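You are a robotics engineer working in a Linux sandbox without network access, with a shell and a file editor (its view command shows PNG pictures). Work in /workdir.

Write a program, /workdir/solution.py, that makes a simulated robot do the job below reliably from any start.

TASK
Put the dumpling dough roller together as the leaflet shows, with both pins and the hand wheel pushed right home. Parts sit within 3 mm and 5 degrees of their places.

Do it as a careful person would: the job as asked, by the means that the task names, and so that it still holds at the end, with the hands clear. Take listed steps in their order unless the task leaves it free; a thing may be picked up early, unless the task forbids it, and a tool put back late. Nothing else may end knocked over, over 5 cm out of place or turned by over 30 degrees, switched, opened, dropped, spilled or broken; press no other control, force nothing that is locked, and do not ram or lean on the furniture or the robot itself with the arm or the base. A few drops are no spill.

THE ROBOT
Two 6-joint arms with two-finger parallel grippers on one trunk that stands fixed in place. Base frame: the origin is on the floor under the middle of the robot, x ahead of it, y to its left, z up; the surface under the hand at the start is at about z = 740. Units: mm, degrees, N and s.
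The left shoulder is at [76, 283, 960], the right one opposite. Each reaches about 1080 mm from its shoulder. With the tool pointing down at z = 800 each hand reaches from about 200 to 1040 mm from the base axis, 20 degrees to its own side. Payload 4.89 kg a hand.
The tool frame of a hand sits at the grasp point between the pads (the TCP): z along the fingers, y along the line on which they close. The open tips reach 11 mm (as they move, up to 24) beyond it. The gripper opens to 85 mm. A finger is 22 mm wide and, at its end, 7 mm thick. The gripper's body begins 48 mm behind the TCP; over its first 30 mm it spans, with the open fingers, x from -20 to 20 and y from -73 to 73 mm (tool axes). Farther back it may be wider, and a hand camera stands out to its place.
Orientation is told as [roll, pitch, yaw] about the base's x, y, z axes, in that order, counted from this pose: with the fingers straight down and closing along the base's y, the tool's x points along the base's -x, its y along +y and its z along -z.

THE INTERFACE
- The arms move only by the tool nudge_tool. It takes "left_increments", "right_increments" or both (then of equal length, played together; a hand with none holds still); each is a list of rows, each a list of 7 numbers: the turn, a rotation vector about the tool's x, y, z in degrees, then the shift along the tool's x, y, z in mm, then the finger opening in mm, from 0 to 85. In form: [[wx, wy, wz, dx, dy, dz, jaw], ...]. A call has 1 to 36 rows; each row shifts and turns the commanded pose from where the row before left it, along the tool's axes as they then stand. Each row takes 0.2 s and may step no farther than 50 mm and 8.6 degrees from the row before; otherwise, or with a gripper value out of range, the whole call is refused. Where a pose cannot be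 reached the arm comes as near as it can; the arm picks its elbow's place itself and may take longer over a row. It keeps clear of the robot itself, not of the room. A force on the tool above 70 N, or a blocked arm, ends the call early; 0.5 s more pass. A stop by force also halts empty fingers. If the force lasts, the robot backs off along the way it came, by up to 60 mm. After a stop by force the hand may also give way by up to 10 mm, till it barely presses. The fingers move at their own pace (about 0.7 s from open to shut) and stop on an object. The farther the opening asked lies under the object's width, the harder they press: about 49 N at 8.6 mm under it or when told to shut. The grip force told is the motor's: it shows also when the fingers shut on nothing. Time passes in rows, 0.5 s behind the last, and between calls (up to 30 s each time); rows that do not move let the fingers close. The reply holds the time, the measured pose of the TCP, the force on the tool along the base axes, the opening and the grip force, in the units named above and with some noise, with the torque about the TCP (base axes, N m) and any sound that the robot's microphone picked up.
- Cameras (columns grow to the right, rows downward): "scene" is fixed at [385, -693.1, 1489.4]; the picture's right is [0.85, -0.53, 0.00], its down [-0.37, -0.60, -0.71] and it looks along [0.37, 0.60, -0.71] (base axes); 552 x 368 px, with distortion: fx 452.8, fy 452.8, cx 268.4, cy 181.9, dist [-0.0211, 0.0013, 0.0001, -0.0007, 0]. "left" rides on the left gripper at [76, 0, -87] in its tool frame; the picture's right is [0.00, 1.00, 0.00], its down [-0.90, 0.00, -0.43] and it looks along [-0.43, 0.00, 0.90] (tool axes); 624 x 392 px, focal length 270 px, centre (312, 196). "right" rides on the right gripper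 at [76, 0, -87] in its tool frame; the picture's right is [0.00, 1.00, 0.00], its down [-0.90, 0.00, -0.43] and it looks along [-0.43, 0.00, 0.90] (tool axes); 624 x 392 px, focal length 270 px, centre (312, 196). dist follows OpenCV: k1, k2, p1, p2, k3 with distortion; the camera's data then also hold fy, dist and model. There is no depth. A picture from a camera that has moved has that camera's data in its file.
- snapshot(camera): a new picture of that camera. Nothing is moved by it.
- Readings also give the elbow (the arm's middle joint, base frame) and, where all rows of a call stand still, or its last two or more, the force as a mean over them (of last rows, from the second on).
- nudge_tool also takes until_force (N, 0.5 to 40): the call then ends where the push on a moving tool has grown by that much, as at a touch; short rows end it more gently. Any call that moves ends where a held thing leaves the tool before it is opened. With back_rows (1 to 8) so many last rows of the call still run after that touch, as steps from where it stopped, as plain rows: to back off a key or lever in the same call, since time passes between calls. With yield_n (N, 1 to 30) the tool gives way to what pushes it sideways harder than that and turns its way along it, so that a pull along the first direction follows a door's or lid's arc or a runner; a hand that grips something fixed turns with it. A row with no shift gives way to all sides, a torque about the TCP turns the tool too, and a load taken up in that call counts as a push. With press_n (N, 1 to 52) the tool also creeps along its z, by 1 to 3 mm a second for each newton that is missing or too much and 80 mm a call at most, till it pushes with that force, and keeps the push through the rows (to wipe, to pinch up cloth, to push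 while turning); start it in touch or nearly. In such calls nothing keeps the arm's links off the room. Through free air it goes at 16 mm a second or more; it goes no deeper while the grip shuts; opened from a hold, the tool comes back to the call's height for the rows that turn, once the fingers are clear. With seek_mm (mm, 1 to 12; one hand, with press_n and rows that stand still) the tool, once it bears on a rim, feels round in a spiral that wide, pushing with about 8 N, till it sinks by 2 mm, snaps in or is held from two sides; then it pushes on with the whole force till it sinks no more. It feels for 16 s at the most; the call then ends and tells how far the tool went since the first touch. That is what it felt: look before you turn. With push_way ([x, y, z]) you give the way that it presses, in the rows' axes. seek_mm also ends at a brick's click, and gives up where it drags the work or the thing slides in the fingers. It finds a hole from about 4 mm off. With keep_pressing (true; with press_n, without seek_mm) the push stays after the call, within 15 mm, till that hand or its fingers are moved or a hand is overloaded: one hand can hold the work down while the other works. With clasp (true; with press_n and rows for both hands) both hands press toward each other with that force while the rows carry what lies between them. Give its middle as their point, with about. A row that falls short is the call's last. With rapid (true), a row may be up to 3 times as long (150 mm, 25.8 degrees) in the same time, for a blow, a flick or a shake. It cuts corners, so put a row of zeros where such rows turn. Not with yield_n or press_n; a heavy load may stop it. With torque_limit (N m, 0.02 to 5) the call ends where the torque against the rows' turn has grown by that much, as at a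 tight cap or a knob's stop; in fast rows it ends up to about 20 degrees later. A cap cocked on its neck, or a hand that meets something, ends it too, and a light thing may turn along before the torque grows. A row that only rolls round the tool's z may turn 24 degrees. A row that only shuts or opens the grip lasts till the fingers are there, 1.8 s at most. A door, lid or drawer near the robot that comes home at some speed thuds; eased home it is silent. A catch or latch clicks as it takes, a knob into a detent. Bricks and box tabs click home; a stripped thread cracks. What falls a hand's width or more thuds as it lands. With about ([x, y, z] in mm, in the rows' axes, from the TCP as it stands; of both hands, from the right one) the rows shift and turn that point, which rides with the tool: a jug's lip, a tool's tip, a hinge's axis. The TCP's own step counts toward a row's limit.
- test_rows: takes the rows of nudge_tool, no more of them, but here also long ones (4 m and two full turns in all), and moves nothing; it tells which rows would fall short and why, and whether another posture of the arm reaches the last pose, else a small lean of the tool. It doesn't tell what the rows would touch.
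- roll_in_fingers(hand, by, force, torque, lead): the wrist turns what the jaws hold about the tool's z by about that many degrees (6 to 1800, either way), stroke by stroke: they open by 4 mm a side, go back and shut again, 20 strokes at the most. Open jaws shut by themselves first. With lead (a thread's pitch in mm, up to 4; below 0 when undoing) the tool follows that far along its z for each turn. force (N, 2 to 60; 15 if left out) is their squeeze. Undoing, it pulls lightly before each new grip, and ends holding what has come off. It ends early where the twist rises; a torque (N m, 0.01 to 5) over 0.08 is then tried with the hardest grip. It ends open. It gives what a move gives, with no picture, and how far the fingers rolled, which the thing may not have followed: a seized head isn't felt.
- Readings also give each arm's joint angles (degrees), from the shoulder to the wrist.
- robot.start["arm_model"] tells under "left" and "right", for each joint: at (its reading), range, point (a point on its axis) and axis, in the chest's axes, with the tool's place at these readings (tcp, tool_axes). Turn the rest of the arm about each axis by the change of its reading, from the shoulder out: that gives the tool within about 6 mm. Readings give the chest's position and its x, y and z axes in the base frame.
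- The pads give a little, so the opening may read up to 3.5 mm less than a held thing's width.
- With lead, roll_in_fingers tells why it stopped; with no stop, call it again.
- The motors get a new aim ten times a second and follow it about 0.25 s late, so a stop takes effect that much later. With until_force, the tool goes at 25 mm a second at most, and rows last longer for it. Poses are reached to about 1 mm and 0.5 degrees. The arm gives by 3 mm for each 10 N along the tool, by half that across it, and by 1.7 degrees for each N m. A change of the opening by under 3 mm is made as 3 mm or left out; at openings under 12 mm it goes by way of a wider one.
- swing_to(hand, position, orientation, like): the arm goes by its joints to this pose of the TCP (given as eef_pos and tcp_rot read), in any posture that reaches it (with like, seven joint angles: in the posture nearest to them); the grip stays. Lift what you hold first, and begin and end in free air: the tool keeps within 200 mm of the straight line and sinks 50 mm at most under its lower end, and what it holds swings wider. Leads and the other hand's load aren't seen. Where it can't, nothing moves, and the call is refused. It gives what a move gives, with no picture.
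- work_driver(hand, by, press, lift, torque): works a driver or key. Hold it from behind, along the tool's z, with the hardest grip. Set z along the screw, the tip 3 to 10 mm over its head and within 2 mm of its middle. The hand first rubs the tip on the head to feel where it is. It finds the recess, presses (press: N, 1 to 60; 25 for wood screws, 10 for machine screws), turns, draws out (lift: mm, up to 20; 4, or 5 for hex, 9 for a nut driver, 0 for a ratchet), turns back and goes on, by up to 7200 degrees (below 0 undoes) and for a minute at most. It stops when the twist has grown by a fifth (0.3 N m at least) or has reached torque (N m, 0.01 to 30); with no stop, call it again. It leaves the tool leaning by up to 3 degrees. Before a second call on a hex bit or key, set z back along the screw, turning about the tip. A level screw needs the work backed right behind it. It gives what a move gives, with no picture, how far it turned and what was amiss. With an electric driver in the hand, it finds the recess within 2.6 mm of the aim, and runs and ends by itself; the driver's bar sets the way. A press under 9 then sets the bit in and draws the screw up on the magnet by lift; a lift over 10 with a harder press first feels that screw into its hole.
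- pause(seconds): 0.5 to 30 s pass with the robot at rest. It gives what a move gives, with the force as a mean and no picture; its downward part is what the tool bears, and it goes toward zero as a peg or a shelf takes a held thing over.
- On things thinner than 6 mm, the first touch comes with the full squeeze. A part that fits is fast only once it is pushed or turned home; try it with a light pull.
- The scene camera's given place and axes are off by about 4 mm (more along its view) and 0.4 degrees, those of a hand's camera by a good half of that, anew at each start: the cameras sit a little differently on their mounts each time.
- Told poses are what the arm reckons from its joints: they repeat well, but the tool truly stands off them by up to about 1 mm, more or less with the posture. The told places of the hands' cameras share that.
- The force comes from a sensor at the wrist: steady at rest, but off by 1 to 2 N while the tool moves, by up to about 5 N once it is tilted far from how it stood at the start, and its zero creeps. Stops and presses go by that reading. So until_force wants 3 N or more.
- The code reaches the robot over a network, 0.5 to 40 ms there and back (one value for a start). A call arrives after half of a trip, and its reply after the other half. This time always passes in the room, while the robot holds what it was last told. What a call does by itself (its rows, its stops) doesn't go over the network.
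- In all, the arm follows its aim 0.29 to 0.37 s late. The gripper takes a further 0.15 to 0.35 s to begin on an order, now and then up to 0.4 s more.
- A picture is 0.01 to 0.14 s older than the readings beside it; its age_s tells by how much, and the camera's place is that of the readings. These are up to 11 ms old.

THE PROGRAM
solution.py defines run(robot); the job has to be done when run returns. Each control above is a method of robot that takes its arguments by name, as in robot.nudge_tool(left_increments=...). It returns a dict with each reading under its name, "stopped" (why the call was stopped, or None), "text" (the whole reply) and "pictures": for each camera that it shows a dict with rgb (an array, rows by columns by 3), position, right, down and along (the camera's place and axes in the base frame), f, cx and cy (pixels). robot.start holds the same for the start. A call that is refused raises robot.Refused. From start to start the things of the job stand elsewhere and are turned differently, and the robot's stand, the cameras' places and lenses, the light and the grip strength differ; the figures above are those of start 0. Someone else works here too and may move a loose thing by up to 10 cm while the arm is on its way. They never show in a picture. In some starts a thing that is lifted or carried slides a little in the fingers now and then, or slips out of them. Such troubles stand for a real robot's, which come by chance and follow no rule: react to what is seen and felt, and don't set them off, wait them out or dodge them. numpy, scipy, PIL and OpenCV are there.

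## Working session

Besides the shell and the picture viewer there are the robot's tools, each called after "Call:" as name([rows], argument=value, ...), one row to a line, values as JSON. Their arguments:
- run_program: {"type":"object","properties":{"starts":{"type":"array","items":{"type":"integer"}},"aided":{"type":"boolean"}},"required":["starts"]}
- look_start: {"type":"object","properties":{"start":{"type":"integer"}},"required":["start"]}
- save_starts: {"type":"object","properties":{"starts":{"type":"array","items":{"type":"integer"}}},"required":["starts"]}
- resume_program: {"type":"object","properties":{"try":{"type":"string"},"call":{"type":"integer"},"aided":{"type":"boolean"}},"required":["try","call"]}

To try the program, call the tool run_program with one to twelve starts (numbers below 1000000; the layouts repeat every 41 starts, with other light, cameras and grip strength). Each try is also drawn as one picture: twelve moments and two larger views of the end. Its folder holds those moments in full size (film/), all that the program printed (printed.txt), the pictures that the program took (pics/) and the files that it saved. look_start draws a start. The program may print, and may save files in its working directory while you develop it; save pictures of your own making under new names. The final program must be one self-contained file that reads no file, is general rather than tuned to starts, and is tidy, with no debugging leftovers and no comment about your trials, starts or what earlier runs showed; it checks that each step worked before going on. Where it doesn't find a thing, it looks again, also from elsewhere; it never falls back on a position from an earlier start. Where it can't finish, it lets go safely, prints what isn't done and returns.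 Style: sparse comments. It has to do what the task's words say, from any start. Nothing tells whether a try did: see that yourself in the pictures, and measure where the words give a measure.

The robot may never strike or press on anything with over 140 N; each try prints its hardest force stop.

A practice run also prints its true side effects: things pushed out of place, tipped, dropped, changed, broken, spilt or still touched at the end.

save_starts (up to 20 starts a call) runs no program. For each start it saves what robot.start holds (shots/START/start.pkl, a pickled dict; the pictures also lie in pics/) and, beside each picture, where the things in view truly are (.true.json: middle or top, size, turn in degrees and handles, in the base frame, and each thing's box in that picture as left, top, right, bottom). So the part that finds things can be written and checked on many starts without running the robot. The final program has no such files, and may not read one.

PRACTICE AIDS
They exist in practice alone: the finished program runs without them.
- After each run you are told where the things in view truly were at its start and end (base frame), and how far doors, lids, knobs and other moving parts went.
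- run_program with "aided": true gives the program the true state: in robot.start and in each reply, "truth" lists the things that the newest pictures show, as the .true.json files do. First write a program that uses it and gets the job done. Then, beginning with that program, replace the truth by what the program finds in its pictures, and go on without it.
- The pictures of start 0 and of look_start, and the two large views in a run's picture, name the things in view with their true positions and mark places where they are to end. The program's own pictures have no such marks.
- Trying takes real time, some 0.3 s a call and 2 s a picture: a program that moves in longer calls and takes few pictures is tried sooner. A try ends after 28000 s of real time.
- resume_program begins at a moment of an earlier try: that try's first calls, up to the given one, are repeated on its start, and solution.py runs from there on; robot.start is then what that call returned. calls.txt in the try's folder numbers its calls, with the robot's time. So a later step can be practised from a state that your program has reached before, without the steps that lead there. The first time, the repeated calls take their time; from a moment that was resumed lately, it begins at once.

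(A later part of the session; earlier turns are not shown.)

```bash
cd /workdir; cat src/g_bench.py; grep -n -A70 "^  shaft" runs/032_start32/notes.txt | cut -c1-220 | head -120
```

```text
# ---------------------------------------------------------------- knowing the bench

SURVEY = [(470, 440, 0, 0), (680, 620, -90, 0), (740, 470, 0, 15), (640, 330, 90, 0),
          (660, 30, 90, 0), (740, 160, -10, 15), (680, 340, -90, 0), (450, 130, 0, 0)]
DETOURS = ((0, 0, 0), (-30, -70, 25), (-40, 60, -25))
GROUPS = (["wheel", "green", "yellow"], 2 * list(BLOCKS), ["square", "plain", "tray"], ["pin", "pin"])
SPANS = (190, 240, 300, 380)
ON_TABLE, BY_FRAME = (1.5, 1.5, 0.6, 1, 1, 2), (1.5, 1.5, 1, 0.15, 0.15, 0.5)


class Trouble(Exception):
    """A step did not go as planned."""


class Bench:
    """The two arms and what is known of the things before them."""

    def __init__(self, robot):
        self.arms = [Arm(robot, hand) for hand in HANDS]
        self.things, self.top, self.seen_frame, self.seats = [], None, None, seats()
        self.tours, self.failed = 0, []

    @property
    def frame(self):
        return next(t for t in self.things if t.kind == "frame")

    def besides(self, *things):
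        return [t for t in self.things if t not in things]

    def other(self, arm):
        return self.arms[arm is self.arms[0]]

    def way_to(self, arm, goal):
        return route(arm, goal, self.besides(arm.load) + self.other(arm).bodies(), arm.load and (arm.load.shape, arm.hold))

    def follow(self, arm, way):
        arm.trail = [arm.aim, *way], self.other(arm).pose
        return arm.go(*way, step=30 if arm.load else 45)

    def reach(self, arm, goal):
        """Sends the arm to the goal if it can get there."""
        way = self.way_to(arm, goal)
        return way is not None and self.follow(arm, way)

    def travel(self, arm, goal, way=None):
        way = way or self.way_to(arm, goal)
        if way is None:
            self.failed.append((arm, goal))
            raise Trouble("no free way for the arm")
        if not self.follow(arm, way):
            note("travel stopped", arm.stopped, arm.pose, arm.force)  #DEV
            raise Trouble("the arm was stopped on its way")

    def retrace(self, arm):
        """Goes back the way that the arm came, if neither arm has left its place since."""
        way, rival = arm.trail
        return apart(arm.aim, way[-1])[0] < 20 and apart(self.other(arm).pose, rival)[0] < 40 and self.follow(arm, way[-2::-1])

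    def park(self, arm, alone=False):
        """Takes the arm out of the way. A part that it holds is kept low over the place that it came from."""
        home = arm.rest if arm.load else shift(450, 520 * arm.side, 1060) @ DOWN
        for attempt in range(6):
            if apart(arm.aim, home)[0] < 20:
                return
            way = self.way_to(arm, home)
            if way:
                return self.travel(arm, home, way)
            note("  backing out", arm.hand)  #DEV
            if attempt == 1 and not alone:
                self.park(self.other(arm), True)
            elif attempt or not (arm.trail and self.retrace(arm)):
                arm.go(moved(arm.aim, 30 * (Z if arm.load or attempt > 3 else -arm.aim[:3, 2])), until_force=10, step=10)
        self.travel(arm, home)

    def tour(self):
        """Pictures of the whole bench from above, by each hand that is free; each tour has other viewpoints."""
        pictures, (dx, dy, dyaw) = [], DETOURS[self.tours % len(DETOURS)]
        self.tours += 1
        for arm in self.arms:
            if arm.load:
                continue
            other = self.other(arm)
            self.park(other)
            for k, (x, y, yaw, pitch) in enumerate(SURVEY):
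                T = shift(x + dx, (y + dy) * arm.side, 1130) @ turn(Z, (yaw + dyaw) * arm.side) @ turn(Y, -pitch) @ DOWN @ pose(-CAMERA[:3, 3])
                if not np.isfinite(arm.chain.strain(T)):
                    continue
                if other.load:
                    if not (has_room(hand_shape(85), T, other.bodies(), 45) and self.reach(arm, T)):
                        continue
                elif arm.aim[2, 3] < 1020 or k == 0:
                    self.travel(arm, T)
                else:
                    arm.go(*arm.sweep(arm.aim, T), jaw=85)
                pictures.append(self.look(arm) if other.load else arm.look())
        return pictures

    def move_frame(self, T):
        change = shift(*T[:2, 3], TABLE) @ turn(Z, heading(T[:2, 0])) @ inv(self.frame.T)
        for thing in [self.frame] + [t for t in self.things if t.built]:
            thing.T = change @ thing.T

    def missing(self, kinds):
        return [kind for kind, n in Counter(kinds).items() for _ in range(n - sum(t.kind == kind for t in self.things))]

    def belied(self, thing, pictures):
        """Whether new pictures show that a thing has gone; if it has not, its pose is refreshed."""
        others, again = self.besides(thing), Thing(thing.kind, thing.T)
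        if sum(p.shows(apply(thing.T, thing.shape.inside), others).mean() for p in pictures
               if np.linalg.norm(p.T[:3, 3] - thing.middle) < 520) < 1.5:
            return False
        settle(again, pictures, others)
        if again.score < 0.85 * thing.score or apart(thing.T, again.T)[0] > 3: note("  again", thing.kind, thing.score, again.score, *apart(thing.T, again.T))  #DEV
        if again.score < 0.8 * thing.score:
            return True
        if thing is self.frame:
            self.move_frame(again.T)
        else:
            thing.T = again.T
        return False

    def find_furniture(self, pictures):
        """Finds the leaflet's stand, the frame and both boards; adds more pictures where these do not do."""
        for _ in DETOURS:
            volume, fixed = Volume(pictures), []
            for kinds in (["stand"], ["frame"], ["board", "board"]):
                fixed += find(kinds, volume, fixed)
            if len(fixed) == 4:
                break
            pictures += self.tour()
        else:
            raise Trouble("the frame, the boards and the leaflet are not all to be seen")
        fit(fixed, pictures, [], FLAT, (6, 5, 4, 3, 2.5, 2, 2), slack=0.4, calibrate=True)
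        fixed[0].kind, fixed[0].shape = "leaflet", SHAPES["leaflet"]
        fixed[2:] = [Thing(f"{hand} board", shift(*b.T[:2, 3], TABLE) @ turn(Z, heading(b.T[:2, 0]) % 180 - 180))
                     for hand, b in zip(HANDS, sorted(fixed[2:], key=lambda b: -b.T[1, 3]))]
        self.things, self.top = fixed, volume.top

    def survey(self):
        """Looks over the bench and finds whatever is not known, or is no longer where it was."""
        pictures, first = self.tour(), not self.things
        if first:
            self.find_furniture(pictures)
        else:
            loads = [arm.load for arm in self.arms]
            self.things = [t for t in self.things if t.built or t in loads or t.shape.radius > 110 or not self.belied(t, pictures)]
            if self.belied(self.frame, pictures):
                others = [t for t in self.besides(self.frame) if not t.built]
                for frame in find(["frame"], Volume(pictures, others, self.top), others, 0.3):
                    self.move_frame(frame.T)
        for groups in (GROUPS[:-1], GROUPS) * first:
            volume = Volume(pictures, self.things, self.top)
            for kinds in filter(None, map(self.missing, groups)):
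                self.things += find(kinds, volume, self.things)
        for kinds in filter(None, map(self.missing, GROUPS)):
            alike = [t for t in self.things if t.kind == "leaflet" or COLOURS[t.kind] in map(COLOURS.get, kinds)]
            self.things += find(kinds, Volume(pictures, alike, self.top, 34), self.things, fallen=True)
        if first:
            fit(self.things, pictures, [], [FLAT if t.shape.radius > 110 else (3,) * 6 for t in self.things], (2.5, 2, 2, 2),
                slack=0.4, calibrate=True)
            for arm in self.arms:
                arm.calibrated = True
        note("survey", *[f"{t.kind} {t.score:.2f}" for t in self.things if t.score], self.missing(sum(GROUPS, [])))  #DEV

    def look(self, arm):
        picture = arm.look()
        picture.clear &= ~picture.cover([(t.shape, t.T) for t in self.other(arm).bodies()], 3)
        return picture

    def post(self, arm, part, marks, side, busy=(), spans=SPANS, avoid=()):
        """Sends the arm where it can watch marks on a part while the other tool passes through the `busy` poses.

        It looks from about `side`, and from no direction that it is to `avoid`.
        """
        other = self.other(arm)
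        rivals = [t for T in (other.pose, *busy) for t in other.bodies(T)]
        views = lookouts(arm, marks, side, self.besides(part), rivals, spans)
        for T in itertools.islice((T for T in views if all(angle((T @ CAMERA)[:3, 2], way) > 35 for way in avoid)), 6):
            if self.reach(arm, T):
                note("  posted", apply(T, CAMERA[:3, 3]) - marks.mean(0), side)  #DEV
                return True
        return False

    def watch(self, part, marks, side, spans=SPANS, avoid=()):
        """Posts a free hand, the nearer one if it can, with the other out of the way."""
        for arm in sorted(self.arms, key=lambda arm: np.linalg.norm(arm.pose[:3, 3] - marks[0])):
            if not arm.load:
                self.park(self.other(arm))
                if self.post(arm, part, marks, side, (), spans, avoid):
                    return arm
        raise Trouble(f"the {part.kind} part cannot be looked at")

    def sight(self, thing, pictures, spread, axes=None):
        """Fits the thing to close pictures and tells how well it is borne out."""
        others, axes = self.besides(thing), pose(thing.middle) if axes is None else axes
        expected = align(thing, pictures, others, spread, axes)
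        fit([thing], pictures, others, spread, (2.5, 2, 1.5, 1.5), [axes], [expected])
        return judge(thing, pictures, others)

    def sees_frame(self, arm):
        c = apply(inv(arm.pose @ CAMERA) @ self.frame.T, self.frame.shape.sparse)
        share = (np.abs(c[:, :2]) < c[:, 2:] * (1.1, 0.7)).all(1).mean()
        note("  share", share)  #DEV
        return share > 0.35

    def measure(self, part, pictures, spread, axes):
        """Fits a part and the frame together and gives the part's score. `seen_frame` is where the first picture has the frame."""
        others, frames = self.besides(self.frame, part), []
        for picture in pictures:
            frames.append(Thing("frame", self.frame.T))
            search(frames[-1], [picture], others + [part], np.array((2, 2, 1, 0.1, 0.1, 0.6)))
            fit(frames[-1:], [picture], others + [part], BY_FRAME, (2.5, 2), expected=[self.frame.T])
            picture.error = inv(picture.T) @ frames[0].T @ inv(frames[-1].T) @ picture.T
        frame = frames[0]
        expected = [self.frame.T, align(part, pictures, others + [frame], spread, axes)]
        fit([frame, part], pictures, others, [BY_FRAME, spread], (2.5, 2, 1.5, 1.5, 1.5), [pose(frame.middle), axes], expected,
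            [0.7, 1.5][:len(pictures)])
        score = judge(part, pictures, others + [frame])
        if max(judge(frame, [p], others + [part]) for p in pictures) < 0.5:
            note("  no frame", *[judge(frame, [p], others + [part]) for p in pictures])  #DEV
            raise Trouble("the frame is not where it was")
        if np.any(np.greater(apart(frame.T, self.frame.T), (3, 1))):
            note("  FRAME MOVED", inv(self.frame.T) @ frame.T)  #DEV
            self.move_frame(frame.T)
        self.seen_frame = frame.T
        return score
```

```bash
cd /workdir; cat src/e_see.py; cat src/b_models.py
```

```text
# ---------------------------------------------------------------- pictures

def ramp(v, low, high):
    return np.clip((v - low) / (high - low), 0, 1)


def tones(rgb):
    """Per pixel: green against red, green against blue, and brightness, all as logarithms."""
    light = np.log(cv2.GaussianBlur(rgb.astype(np.float32), (0, 0), 0.8) + 6)
    return np.dstack([light[..., 1] - light[..., 0], light[..., 1] - light[..., 2], light.mean(2)])


def table_tone(rgb):
    t = tones(rgb)[:230].reshape(-1, 3)
    green = t[:, 0] + t[:, 1]
    mint = (green > 0.16) & (green < 0.48) & (t[:, 0] > -0.02) & (t[:, 2] > 4.3)
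    return np.median(t[mint], 0) if mint.sum() > 500 else np.array([0.15, 0.12, 5.1], np.float32)


def colour_maps(rgb, reference):
    """How well each pixel fits each material, judged against the table's colour."""
    a, b, light = np.moveaxis(tones(rgb) - reference, 2, 0)
    mint = ramp(np.hypot((a + b) / 2.1, a - b), 0.075, 0.04)
    if (mint > 0.9).sum() > 5000:
        light = light - np.median(light[mint > 0.9])
    plain = ramp(a, -0.32, -0.26) * ramp(a, -0.05, -0.09) * ramp(b, 0.24, 0.16)
    brass = ramp(b, 0.2, 0.4) * ramp(a, 0.05, -0.05)
    maps = {"table": mint * ramp(light, -1.5, -1.1),
            "board": ramp(np.hypot(a + 0.125, b + 0.135), 0.085, 0.05) * ramp(light, -0.25, -0.4) * ramp(light, -1.3, -0.9),
            "brass": brass * ramp(b + 1.6 * a, -0.3, -0.1), "wood": ramp(b, 0.1, 0.2) * ramp(b + 1.6 * a, -0.1, -0.3) * ramp(a, -0.9, -0.8),
            "red": ramp(a + b, -0.4, -0.65) * ramp(b, 0.45, 0.3), "green": ramp(np.minimum(a, b), 0.06, 0.16),
            "pale": plain * np.maximum(ramp(light, -0.5, -0.25), ramp(b, -0.08, -0.04) * ramp(light, -1.2, -0.9)),
            "dark": ramp(b, 0.2, 0.1) * ramp(a, -0.35, -0.25) * ramp(a, 0.1, 0.0) * ramp(light, -0.7, -1.0)}
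    maps["ground"] = np.maximum(maps["table"], maps["board"])
    maps["steel"] = maps["pale"] * ramp(b - a, 0.17, 0.11)
    maps["thin"] = cv2.dilate(maps["steel"], np.ones((3, 3)))
    return {name: (255 * m).astype(np.uint8) for name, m in maps.items()}


def sample(image, uv):
    uv = uv.astype(np.float32)
    flat = uv.reshape(len(uv), -1, 2)
    out = cv2.remap(image, flat[..., 0], flat[..., 1], cv2.INTER_LINEAR)
    return out.reshape(uv.shape[:-1] + image.shape[2:]).astype(np.float32)


class Picture:
    def __init__(self, data, arm):
        self.arm, self.f, self.centre = arm, data["f"], np.array([data["cx"], data["cy"]]) - 0.5
        axes = Rotation.from_matrix(np.array([data["right"], data["down"], data["along"]]).T).as_matrix()
        self.told = pose(data["position"], axes)
        self.tool = self.told @ inv(CAMERA)
        self.error = np.eye(4)
        self.maps = colour_maps(data["rgb"], arm.tone)
        soft = np.sqrt(data["rgb"].astype(np.float32) + 4) / 2
        self.slopes = cv2.Scharr(soft, -1, 1, 0), cv2.Scharr(soft, -1, 0, 1)
        self.clear = 255 - self.cover([(hand_shape(arm.width), self.tool)], 5 if arm.calibrated else 12)
        self.clear[:4], self.clear[-4:], self.clear[:, :4], self.clear[:, -4:] = 0, 0, 0, 0

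    @property
    def T(self):
        return self.told @ self.arm.mount @ self.error

    def project(self, pts):
        c = apply(inv(self.T), pts)
        return np.where(c[..., 2:] > 15, c[..., :2] / np.maximum(c[..., 2:], 15) * self.f + self.centre, -1e4)

    def cover(self, bodies, grow):
        mask = np.zeros(self.maps["table"].shape, np.uint8)
        for shape, T in bodies:
            for solid in shape.solids:
                c = apply(inv(self.T) @ T, solid)
                front, back = c[c[:, 2] > 20][:, None], c[c[:, 2] <= 20][None]
                if front.size:
                    cut = front + (back - front) * (front[..., 2:] - 20) / (front[..., 2:] - back[..., 2:])
                    c = np.vstack([front[:, 0], cut.reshape(-1, 3)])
                    cv2.fillConvexPoly(mask, cv2.convexHull((c[:, :2] / c[:, 2:] * self.f + self.centre).astype(np.int32)), 255)
        return cv2.dilate(mask, cv2.getStructuringElement(cv2.MORPH_ELLIPSE, (2 * grow + 1,) * 2))

    def shows(self, pts, others):
        """Which points lie in the picture, hidden neither by the hand nor by the other things."""
        if not len(pts):
            return np.zeros(0, bool)
        seen = sample(self.clear, self.project(pts)) > 250
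        eye = self.T[:3, 3]
        rays = unit(pts - eye)
        for thing in others:
            to = thing.middle - eye
            near = seen & (to @ to - np.maximum(rays @ to, 0) ** 2 < thing.shape.radius ** 2)
            if near.any():
                back = inv(thing.T)
                seen[near] = ~thing.shape.hides(apply(back, eye), apply(back, pts[near]))
        return seen

    def edges(self, thing, others, most=400):
        """The thing's edge points in view: place, pixel, outward normal, and whether its colour ends there."""
        shape, eye = thing.shape, self.T[:3, 3]
        span = np.linalg.norm(thing.middle - eye)
        own_eye = apply(inv(thing.T), eye)
        if np.abs(self.project(thing.middle) - self.centre).max() > 330 + 600 * shape.radius / span and span > 2 * shape.radius:
            return None
        rim = shape.rim(own_eye)
        index = np.flatnonzero(rim | shape.sharp)
        count = int(most * 220 / span * np.sqrt(shape.radius / 25))
        index = index[np.linspace(0, len(index) - 1, min(len(index), count)).astype(int)]
        index = index[self.shows(apply(thing.T, shape.points[index]), others)]
        index = index[~shape.hides(own_eye, shape.points[index])]
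        if len(index) < 6:
            return None
        rot, pts = thing.T[:3, :3], apply(thing.T, shape.points[index])
        uv = self.project(pts)
        normal = unit(self.project(pts + 0.1 * shape.tangents[index] @ rot.T) - uv)[:, ::-1] * (-1, 1)
        out = self.project(pts + 0.1 * (shape.side1[index] + shape.side2[index]) @ rot.T) - uv
        normal *= np.where((out * normal).sum(1) < 0, -1, 1)[:, None]
        return pts, uv, normal, (rim & shape.coloured)[index]

    def leverage(self, pts, normal, axes):
        """Pixels that each point moves along its normal per mm and degree of a twist in these axes."""
        c = apply(inv(self.T), pts)
        pull = np.c_[normal, -(normal * c[:, :2]).sum(1) / c[:, 2]] * self.f / c[:, 2:]
        pull = pull @ self.T[:3, :3].T @ axes[:3, :3]
        return np.c_[pull, np.radians(np.cross(apply(inv(axes), pts), pull))]

    def contrast(self, uv, normal, steps):
        """The strength of picture edges at these steps along the normals, and how squarely they cross."""
        at = uv[:, None] + steps[:, None] * normal[:, None]
        gx, gy = (sample(s, at) for s in self.slopes)
        nx, ny = normal[:, 0, None, None], normal[:, 1, None, None]
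        across, along = np.linalg.norm(gx * nx + gy * ny, axis=2), np.linalg.norm(gy * nx - gx * ny, axis=2)
        return across, ramp(across / (along + 1e-3), 1.2, 2.5)

    def border(self, uv, normal, steps, colour):
        """Near 1 where the colour ends at these steps along the normals."""
        inner, outer = (sample(self.maps[colour], uv[:, None] + (steps + s)[:, None] * normal[:, None]) for s in (-1.8, 2.2))
        return (inner - outer) / 255

    def offsets(self, uv, normal, reach):
        """Where the nearest edge lies along each normal, and how sure that is."""
        steps = np.arange(-reach - 0.5, reach + 0.6, 0.5)
        strength, square = self.contrast(uv, normal, steps)
        left, mid, right = strength[:, :-2], strength[:, 1:-1], strength[:, 2:]
        merit = (mid >= left) * (mid > right) * mid * square[:, 1:-1] * np.exp(-1.4 * (steps[1:-1] / reach) ** 2)
        best = np.arange(len(uv)), merit.argmax(1)
        bend = np.minimum(left[best] - 2 * mid[best] + right[best], -1e-6)
        found = steps[1:-1][best[1]] + np.clip(0.25 * (left[best] - right[best]) / bend, -0.5, 0.5)
        return found, ramp(mid[best], 3, 12) * square[:, 1:-1][best] * (merit[best] > 0)


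# ---------------------------------------------------------------- fitting models to pictures

COLOURS = {"frame": "pale", "stand": "pale", "leaflet": "pale", "board": "board", "left board": "board", "right board": "board",
           "tray": "steel", "square": "steel", "plain": "steel", "pin": "steel", "shaft": "pale", "low": "brass", "tall": "brass",
           "drilled": "brass", "yellow": "brass", "green": "green", "wheel": "red"}
MARKS = {"frame": (box((-41, 41), (-68, -62, -56, -50, -46), [11.2]), "red"),
         "pin": (box([0], (-50, -45, -40, -35), [0]), "dark"), "wheel": (box((25, 32, 39, 46), [0], [-43]), "wood")}
FREE, FLAT = (4, 4, 4, 6, 6, 8), (5, 5, 0.05, 0.01, 0.01, 3)


def search(thing, pictures, others, spread, axes=None):
    """Tries many small moves of the thing at once and takes the one that suits edges and colour best."""
    axes = pose(thing.middle) if axes is None else axes
    steps, tables, levers = np.arange(-24.0, 25), [], []
    for picture in pictures:
        seen = picture.edges(thing, others, 250)
        if seen is not None:
            pts, uv, normal, rim = seen
            pitch = np.clip(170 / np.linalg.norm(thing.middle - picture.T[:3, 3]), 0.7, 1.2)
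            strength, square = picture.contrast(uv, normal, steps * pitch)
            tables.append(ramp(strength, 3, 16) * square + rim[:, None] * picture.border(uv, normal, steps * pitch, COLOURS[thing.kind]))
            levers.append(picture.leverage(pts, normal, axes) * spread / pitch)
    if not tables:
        return
    table, lever = np.vstack(tables), np.vstack(levers).astype(np.float32)
    table[:, [0, -1]] = 0
    rng, rows = np.random.default_rng(0), np.arange(len(table)) * len(steps)
    moves = np.vstack([np.zeros(6), rng.normal(size=(400, 6))])
    for blur, width in ((2.0, 0.45), (1.5, 0.3), (1.0, 0.2), (0.7, 0.12), (0.5, 0.07), (0.4, 0)):
        cells = np.clip(moves.astype(np.float32) @ lever.T + 24.5, 0, 48).astype(np.int32) + rows
        merit = ndimage.gaussian_filter1d(table, blur, axis=1).ravel()[cells].mean(1) - 0.002 * (moves ** 2).sum(1)
        moves = moves[np.argsort(-merit)[:12]]
        moves = np.vstack([moves, np.repeat(moves, 20, axis=0) + width * rng.normal(size=(240, 6))])
    thing.T = axes @ twist(moves[0] * spread) @ inv(axes) @ thing.T


def fit(things, pictures, others=(), spread=FREE, reaches=(3, 2.5, 2, 2), axes=None, expected=None, slack=None, calibrate=False):
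    """Moves the things until their edges match the pictures.

    `spread` is how far each may be from its `expected` pose (mm, degrees) in its `axes`, and `reaches` are the search
    widths in pixels. `slack` frees each picture's pose by so many mm, `calibrate` the cameras on their mounts too.
    """
    arms = list(dict.fromkeys(p.arm for p in pictures)) if calibrate else []
    loose = pictures if slack is not None else []
    pivots = axes or [pose(t.middle) for t in things]
    starts = [inv(pivot) @ T for pivot, T in zip(pivots, expected or [t.T for t in things])]
    spreads = [*np.broadcast_to(spread, (len(things), 6)), *[(3, 3, 5, 0.3, 0.3, 0.3)] * len(arms),
               *np.outer(np.broadcast_to(slack or 0, len(loose)), (1, 1, 1, 0.125, 0.125, 0.125))]
    stiff = 1 / np.concatenate(spreads) ** 2
    state = np.array([untwist(inv(pivot) @ t.T @ inv(start)) for pivot, t, start in zip(pivots, things, starts)]
                     + [untwist(a.mount) for a in arms] + [untwist(p.error) for p in loose])
    for reach in reaches:
        H, g = np.diag(stiff), -stiff * state.ravel()
        for (i, thing), (j, picture) in itertools.product(enumerate(things), enumerate(pictures)):
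            seen = picture.edges(thing, [t for t in (*things, *others) if t is not thing])
            if seen is None:
                continue
            pts, uv, normal, _ = seen
            off, sure = picture.offsets(uv, normal, reach)
            weight = sure / (1 + (off / max(reach / 3, 0.6)) ** 2) ** 1.5
            blocks = [i] + ([len(things) + arms.index(picture.arm)] if arms else []) + ([len(things) + len(arms) + j] if loose else [])
            J = np.c_[picture.leverage(pts, normal, pivots[i] @ pose(state[i, :3])),
                      np.tile(-picture.leverage(pts, normal, picture.T), len(blocks) - 1)]
            cells = (6 * np.array(blocks)[:, None] + np.arange(6)).ravel()
            H[np.ix_(cells, cells)] += J.T @ (J * weight[:, None])
            g[cells] += J.T @ (weight * off)
        for row, change in zip(state, np.linalg.solve(H, g).reshape(-1, 6)):
            row[:] = np.r_[row[:3] + change[:3], untwist(twist(change) @ twist(row))[3:]]
        for thing, pivot, start, row in zip(things, pivots, starts, state):
            thing.T = pivot @ twist(row) @ start
        for arm, row in zip(arms, state[len(things):]):
            arm.mount = twist(row)
        for picture, row in zip(loose, state[len(things) + len(arms):]):
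            picture.error = twist(row)


def judge(thing, pictures, others=()):
    """How well the pictures bear the thing out, from 0 to about 1."""
    others = [t for t in others if t is not thing]
    colour, sums = COLOURS[thing.kind], np.zeros((4, 2))
    marks, paint = MARKS.get(thing.kind, (np.zeros((0, 3)), None))
    for picture in pictures:
        seen = picture.edges(thing, others)
        if seen is None:
            continue
        _, uv, normal, rim = seen
        strength, square = picture.contrast(uv, normal, np.array([-0.5, 0, 0.5]))
        sums[0] += (ramp(strength, 3, 12) * square).max(1).sum(), len(uv)
        sums[1] += picture.border(uv, normal, np.zeros(1), colour)[rim].sum(), rim.sum()
        pts = apply(thing.T, thing.shape.inside)
        uv = picture.project(pts[picture.shows(pts, others)])
        if len(uv):
            sums[2] += (sample(picture.maps[colour], uv) - sample(picture.maps["table"], uv)).sum() / 255, len(uv)
        pts = apply(thing.T, marks)
        uv = picture.project(pts[picture.shows(pts + 20 * unit(picture.T[:3, 3] - pts), others + [thing])])
        if len(uv):
            sums[3] += (sample(picture.maps[paint], uv) / 255 - 0.35).sum(), len(uv)
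    thing.parts = sums[:, 0] / (sums[:, 1] + (10, 5, 3, 2))  #DEV
    return float(sums[:, 0] / (sums[:, 1] + (10, 5, 3, 2)) @ (0.5, 0.35, 0.2, 0.25))


def evidence(thing, picture, others):
    """The number of the thing's edge points that the picture shows, less those that it lacks."""
    seen = picture.edges(thing, others, 4000)
    if seen is None:
        return 0
    strength, square = picture.contrast(seen[1], seen[2], np.linspace(-1, 1, 5))
    return (2 * (ramp(strength, 3, 12) * square).max(1) - 1).sum()


def align(thing, pictures, others, spread, axes):
    """Searches round a thing's pose, and round the wheel for its handle; gives the pose that is then to be expected."""
    expected = thing.T
    search(thing, pictures, others, np.array(spread), axes)
    if thing.kind == "wheel":
        roll = max(range(-45, 46, 3), key=lambda a: judge(Thing("wheel", thing.T @ turn(X, a)), pictures, others) - 0.001 * abs(a))
< truncated lines 267-344 >
..., yaw, height):
            i, j, k = (apply(shift(z=height) @ turn(Z, yaw), pts) / (self.CELL, self.CELL, self.LAYER) - (0, 0, 0.5)).round().astype(int).T
            return field.ravel()[centres + (np.maximum(k, 0) * field.shape[1] + i) * field.shape[2] + j]

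        merit = np.array([probe(field, inside, *t).mean(1) - 0.7 * np.maximum(probe(field, beside, *t), 0).mean(1) for t in tries])
        if kind in MARKS:
            marks, paint = MARKS[kind]
            merit += [0.4 * np.maximum(probe(self.field(paint), apply(T, marks), *t), 0).mean(1) for t in tries]
        yaws, found = np.array(tries)[:, 0], []
        period = 180 if any(abs(angle((rest @ S @ inv(rest))[:3, 0], -X) + angle((rest @ S @ inv(rest))[:3, 1], -Y)) < 1
                            for S in SYMMETRIES.get(kind, ())) else 360
        while len(found) < count and merit.max() > max(0.1, 0.4 * found[0][0] if found else 0):
            t, c = np.unravel_index(merit.argmax(), merit.shape)
            at = self.origin + (*(cells[c] - self.BORDER) * self.CELL, tries[t][1])
            found.append((merit[t, c], pose(at) @ turn(Z, yaws[t]) @ T))
            alike = np.abs((yaws - yaws[t] + period / 2) % period - period / 2) < 50
            merit[np.ix_(alike, np.linalg.norm(cells - cells[c], axis=1) * self.CELL < 0.6 * shape.radius)] = 0
        return found

    def tumbled(self, kind, count):
        """The likeliest poses of a thing that has fallen, and may lean or lie on anything."""
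        shape, rng, found = SHAPES[kind], np.random.default_rng(0), []
        field = self.field("thin" if kind == "pin" else COLOURS[kind])
        blobs = ndimage.uniform_filter(np.maximum(field, 0), (2, 3, 3)) * np.pad(self.on_table, self.BORDER)
        cell, corner = np.array((self.CELL, self.CELL, self.LAYER)), self.origin - (*[self.BORDER * self.CELL] * 2, -self.LAYER / 2)

        def probe(field, pts, at, rot):
            i, j, k = (((pts - shape.middle) @ rot.transpose(0, 2, 1) + at[:, None] - corner) / cell).round().astype(int).T
            return np.where(k < 0, -0.5, field[np.clip(k, 0, self.layers - 1), i, j]).T

        for _ in range(3):
            k, i, j = np.unravel_index(blobs.argmax(), blobs.shape)
            if blobs[k, i, j] < 0.2:
                break
            reach = int(shape.radius / self.CELL) + 3
            blobs[:, i - reach:i + reach, j - reach:j + reach] = 0
            at = corner + cell * (i, j, k) + rng.normal(0, 0.4 * shape.radius, (4000, 3)).clip(-60, 60)
            rot = Rotation.random(len(at), rng).as_matrix()
            merit = np.full(len(at), -np.inf)
            for keep, step in ((4000, 0), *[(600, 1)] * 8, *[(200, 0.5)] * 14, *[(200, 0.2)] * 10):
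                best = np.argsort(-merit)[:keep]
                at, rot, merit = at[best], rot[best], merit[best]
                new = at + rng.normal(0, 7 * step, at.shape), Rotation.from_rotvec(rng.normal(0, 0.25 * step, at.shape)).as_matrix() @ rot
                value = probe(field, shape.inside, *new).mean(1) - 0.7 * np.maximum(probe(field, shape.halo, *new), 0).mean(1)
                if kind in MARKS:
                    value += 0.4 * np.maximum(probe(self.field(MARKS[kind][1]), MARKS[kind][0], *new), 0).mean(1)
                better = value > merit
                at[better], rot[better], merit[better] = new[0][better], new[1][better], value[better]
            found += [(m, pose(p, R) @ pose(-shape.middle)) for m, p, R in zip(merit, at, rot)]
        chosen = []
        for _, T in sorted(found, key=lambda option: -option[0]):
            if len(chosen) < count and all(np.abs(T @ S - other)[:3].dot((12, 12, 12, 1)).max() > 12
                                           for other in chosen for S in SYMMETRIES.get(kind, [UPRIGHT])):
                chosen.append(T)
        return chosen


def gap(a, b):
    """The distance between two things; below 0 by how deep they reach into each other."""
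    least = np.linalg.norm(a.middle - b.middle) - a.shape.radius - b.shape.radius
    if least > 0:
        return least + 20
    return min(q.shape.distance(apply(inv(q.T) @ p.T, p.shape.sparse)).min() for p, q in ((a, b), (b, a)))


def clashes(a, b):
    return gap(a, b) < -4 or COLOURS[a.kind] == COLOURS[b.kind] and np.linalg.norm(a.middle - b.middle) < 18


def best_views(thing, pictures, others, count):
    probes = apply(thing.T, thing.shape.inside[:25])
    worth = np.array([p.shows(probes, others).mean() / np.linalg.norm(p.T[:3, 3] - thing.middle) for p in pictures])
    return [pictures[k] for k in np.argsort(-worth)[:count] if worth[k] > 0.2 * worth.max()]


def settle(thing, pictures, others, rounds=2):
    """Fits a thing from a rough pose and scores it; it has to rest on something."""
    others = [t for t in others if t is not thing]
    large = thing.shape.radius > 110
    views = best_views(thing, pictures, others, 9 if large else 5)
    spread = np.array(FLAT if large else FREE) * np.repeat((1, min(1, (40 / thing.shape.radius) ** 0.5)), 3)
    for _ in range(rounds):
        search(thing, views, others, spread)
    fit([thing], views, others, spread, (2.5, 2, 2))
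    room = min([apply(thing.T, thing.shape.corners)[:, 2].min() - TABLE] + [gap(thing, t) for t in others])
    odd = thing.kind in ("low", "drilled", "tray") and thing.T[2, 2] < -0.7 or thing.kind in BLOCKS and abs(thing.T[2, 1]) > 0.7
    thing.score = judge(thing, views, others) - 0.025 * max(abs(room) - 2, 0) - 0.1 * odd
    return thing.score


def look_alikes(thing):
    """Other kinds and poses that the thing's pictures could be mistaken for."""
    kind, T = thing.kind, thing.T
    if kind in ("square", "plain"):
        return [(k, T @ shift(x) @ turn(Z, a) @ turn(X, roll)) for k, roll in (("plain", 0), ("square", 0), ("square", 45))
                for a in (0, 180) for x in (-40, -30, -15, 0, 15, 30, 40)]
    if kind == "pin":
        return [(kind, T @ shift(y=y) @ turn(Z, a)) for y, a in ((-7, 0), (7, 0), (26, 180), (0, 180))]
    if kind == "wheel":
        return [(kind, T @ shift(x=1.5) @ turn(Z, a) @ shift(x=-1.5) @ turn(X, roll)) for a in (0, 180) for roll in range(0, 360, 30)]
    if kind in BLOCKS:
        bottom = apply(T, thing.shape.corners)[:, 2].min()
        yaw = heading(T[:2, 1] if abs(T[2, 1]) < 0.7 else T[:2, 2]) - 90
        base = shift(*T[:2, 3]) @ turn(Z, yaw)
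        flat = [(k, base @ turn(Z, a) @ resting(k, rest, bottom)) for k in BLOCKS for rest in RESTS[k]
                for a in ((0, 90, 180, 270) if rest is ON_SIDE and abs(T[2, 0]) > 0.7 else (0,))]
        return [(kind, T @ turn(X, 180))] + [(kind, pose(thing.middle) @ turn(base[:3, :3] @ axis, a) @ pose(-thing.middle) @ T)
                                             for axis in (X, Y) for a in (-14, 14)] + flat
    nudges = [shift(6), shift(-6), shift(y=6), shift(y=-6), turn(Z, 4), turn(Z, -4)]
    return [(kind, T @ nudge) for nudge in nudges + [turn(Z, 180)] * (kind == "frame")]


def polish(thing, pictures, others, kinds):
    """The best of a thing and its look-alikes of the given kinds."""
    others = [t for t in others if t is not thing]
    views = best_views(thing, pictures, others, 5)
    tries = [Thing(kind, T) for kind, T in look_alikes(thing) if kind in kinds]
    tries = sorted(tries, key=lambda t: -judge(t, views, others))[:8]
    for other in tries:
        settle(other, pictures, others, 1 + (thing.shape.radius > 110))
    best = max([thing] + tries, key=lambda t: t.score - 0.01 * (t is not thing))
    best.rivals = sorted([(round(t.score, 2), t.kind) for t in [thing] + tries if t is not best and (t.kind != best.kind or min(apart(t.T @ S, best.T)[1] for S in SYMMETRIES.get(t.kind, [np.eye(4)])) > 50)])[::-1][:3]  #DEV
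    return best


def find(kinds, volume, known, least=0.42, fallen=False):
    """The things of these kinds that best explain the pictures, as far as they are found."""
    tries = []
    for kind in dict.fromkeys(kinds):
        heights = (0,) if SHAPES[kind].radius > 110 else (0, 7, 15) if kind in ("square", "plain", "pin") else (0, 7)
        count = 3 + 2 * len(kinds) if kind == "pin" else 2 + len(kinds)
        tries += [Thing(kind, T) for rest in RESTS.get(kind, [UPRIGHT]) for _, T in volume.propose(kind, rest, heights, count)]
        tries += [Thing(kind, T) for T in volume.tumbled(kind, 24)] if fallen else []
    for thing in tries:
        settle(thing, volume.pictures, known, 1 + fallen)
    left, found = list(kinds), []
    while left and tries:
        best = max(tries, key=lambda t: t.score)
        tries.remove(best)
        if best.score < least - 0.15:
            break
        best = polish(best, volume.pictures, known + found, left)
        if best.score < least:
            continue
        found.append(best)
        left.remove(best.kind)
        tries = [t for t in tries if t.kind in left and not clashes(t, best)]
        for thing in tries:
            if thing.score > 0.25 and gap(thing, best) < 25:
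                settle(thing, volume.pictures, known + found, 1)
    return found


# ---------------------------------------------------------------- the parts, each turned as it is built in
# Frame axes: x toward the hand wheel, y away from the label, z up.

def frame_shape():
    solids = [box((-70, 70), (-75, 75), (0, 8))]
    solids += [box((-70, 70), (s * 30.5, s * 75), (8, 11)) for s in (-1, 1)]
    lines = [oblong(2, 11.0, (-45, 45), (-72, -42.3))]
    for sx in (-1, 1):
        solids.append(box((sx * 43.2, sx * 70), (-30.5, 30.5), (8, 11)))
        solids.append(box((sx * 47.3, sx * 65), (-37.9, 37.9), (11, 50)))
        solids.append(box((sx * 47.3, sx * 65), (-16.75, 16.75), (50, 55.7)))
        for sy in (-1, 1):
            solids.append(box((sx * 51, sx * 65), (sy * 16.75, sy * 37.9), (50, 146.7)))
            solids.append(box((sx * 47.3, sx * 51), (sy * 16.75, sy * 27.2), (50, 146.7)))
            solids.append(box((sx * 47.3, sx * 51), (sy * 33, sy * 37.9), (50, 146.7)))
            lines += [loop(ring(1, sy * y, 4.8, (sx * 56.2, 134.8), 10)) for y in (16.75, 37.9)]
    return Shape(solids, lines)


def block_shape(height, seats, hole=None):
    """Seats: -1 for a half-round seat below, 1 for one on top."""
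    h = height / 2
    solids = [box((-12.4, 12.4), (s * 7.5, s * 15.9), (-h, h)) for s in (-1, 1)]
    solids += [box((sx * 9.9, sx * 12.4), (sy * 15.9, sy * 20.8), (-h, h)) for sx in (-1, 1) for sy in (-1, 1)]
    arc = np.radians([0, 36, 72, 108, 144, 180])
    for a, b in zip(arc, arc[1:]):
        solids.append(prism(0, (-12.4, 12.4), [(7.5 * np.cos(t), s * (h - 7.5 * np.sin(t) * (s in seats)))
                                               for t in (a, b) for s in (-1, 1)]))
    lines = [loop(ring(1, y, 4.9, (0, hole), 10)) for y in (-15.9, 15.9) if hole is not None]
    return Shape(solids, lines, spacing=2.0)


def roller_shape(square):
    solids = [lathe(0, [(-41.6, 21), (41.6, 21)], sides=32), lathe(0, [(-82, 20.5), (-72, 20.5)]),
              lathe(0, [(-72, 7), (-41.6, 7)], sides=16), lathe(0, [(41.6, 7), (74.5 if square else 70, 7)], sides=16)]
    if square:
        solids.append(np.vstack([box((74.5, 97.5), (-5, 5), (-5, 5)), box([100], (-3.5, 3.5), (-3.5, 3.5))]))
    shape = Shape(solids)
    shape.coloured = shape.points[:, 0] > -71
    return shape


def shaft_end_shape():
    square = np.vstack([box((74.5, 97.5), (-5, 5), (-5, 5)), box([100], (-3.5, 3.5), (-3.5, 3.5))])
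    return Shape([lathe(0, [(64, 7), (74.5, 7)], sides=16), square], spacing=1.0)


def pin_shape():
    shape = Shape([lathe(1, [(-54.5, 11.7), (-28.5, 11.7)]), lathe(1, [(-28.5, 4), (47, 4), (54.5, 2)], sides=16)], spacing=2.0)
    shape.inside, shape.coloured = box([0], np.arange(-25, 52, 2), [0]), shape.points[:, 1] > -28
    return shape


def tray_shape():
    def outline(z, inset):
        x, y = 42.5 - inset, 29 - inset
        return [(x, y, z), (-x, y, z), (-x, -y, z), (x, -y, z)]

    rims = np.array([outline(-12, 1.2), outline(11, 0), outline(11, 2.5), outline(-12, 3.7)])
    walls = [rims[:, [k, k - 1]].reshape(-1, 3) for k in range(4)]
    return Shape(walls + [np.array(outline(-12, 3.7) + outline(-10, 3.6))])


def plate_shape(window):
    lo, hi = window
    return Shape([box((-50, 50), (-2, 2), (-59, lo)), box((-50, 50), (-2, 2), (hi, 59))]
                 + [box((s * 41, s * 50), (-2, 2), (lo, hi)) for s in (-1, 1)])


def wheel_shape():
    handle = lathe(0, [(7.4, 5.8), (42, 8.8), (48.5, 8), (51.5, 5)], (0, -43), 16)
    hole = [oblong(0, x, (-5.5, 5.5), (-5.5, 5.5)) for x in (-10.5, 10.5)]
    return Shape([lathe(0, [(-4.5, 59.5), (7.4, 59.5)], sides=48), lathe(0, [(-10.5, 15), (10.5, 15)]), handle], hole)


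def board_shape(holders=()):
    return Shape([box((-125, 125), (-155, 155), (0, 7))]
                 + [box((x - dx, x + dx), (y - dy, y + dy), (7, top)) for x, y, dx, dy, top in holders], spacing=6.0)


def stand_shape():
    """The leaflet as it is searched for: its face, with free room to either side and before it."""
    def on_face(xs):
        return np.array([(x, 0.545 * z - 95, z) for x in xs for z in (12, 45, 78, 110)])

    shape = Shape([prism(0, (-210, 210), [(-96, 0), (50, 268), (94, 0)])], spacing=8.0)
    shape.inside = np.vstack([on_face((-200, -190, -100, 0, 100, 190, 200)), box(range(-180, 181, 40), [-90], [4])])
    around = np.vstack([on_face((-228, -218, 218, 228)), box(range(-200, 201, 25), [-108], [4])])
    shape.beside = lambda T: apply(T, around)
    return shape


def leaflet_shape():
    return Shape([prism(0, (-210, 210), [(-96, 0), (50, 268), (53, 266), (-91, 0)]), box((-210, 210), (-94, 94), (0, 2)),
                  prism(0, (-122, 122), [(-94, 0), (30, 228), (89, 0)])], spacing=8.0)


WINDOWS = {"yellow": (-20.5, -9.7), "green": (-29.5, -0.8)}
ROLLER_HOLDERS = [(x, y, 4, 13, 37) for x in (-63, 45.5) for y in (35, 115)]
OTHER_HOLDERS = ([(x, y, 9, 3, 27) for x in (40, 98) for y in (-113, -63.5)] + [(x, -137, 5, 5, 15) for x in (40, 98)]
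                 + [(x, y, 6, 7.5, 27) for x in (-100, -30) for y in (0, 90)] + [(55, y, 13, 6, 47) for y in (52, 118)])
SHAPES = {"frame": frame_shape(), "tray": tray_shape(), "low": block_shape(16, [1]),
          "tall": block_shape(44, [-1, 1]), "drilled": block_shape(30, [-1], 3.8),
          "square": roller_shape(True), "plain": roller_shape(False), "pin": pin_shape(),
          **{kind: plate_shape(window) for kind, window in WINDOWS.items()}, "wheel": wheel_shape(), "shaft": shaft_end_shape(),
          "stand": stand_shape(), "leaflet": leaflet_shape(),
          "board": board_shape(), "left board": board_shape(ROLLER_HOLDERS), "right board": board_shape(OTHER_HOLDERS)}
TABLE = 740.0


class Thing:
    def __init__(self, kind, T, shape=None):
        self.kind, self.T, self.shape, self.score, self.built = kind, T, shape or SHAPES[kind], 0.0, False

    @property
    def middle(self):
        return apply(self.T, self.shape.middle)
```

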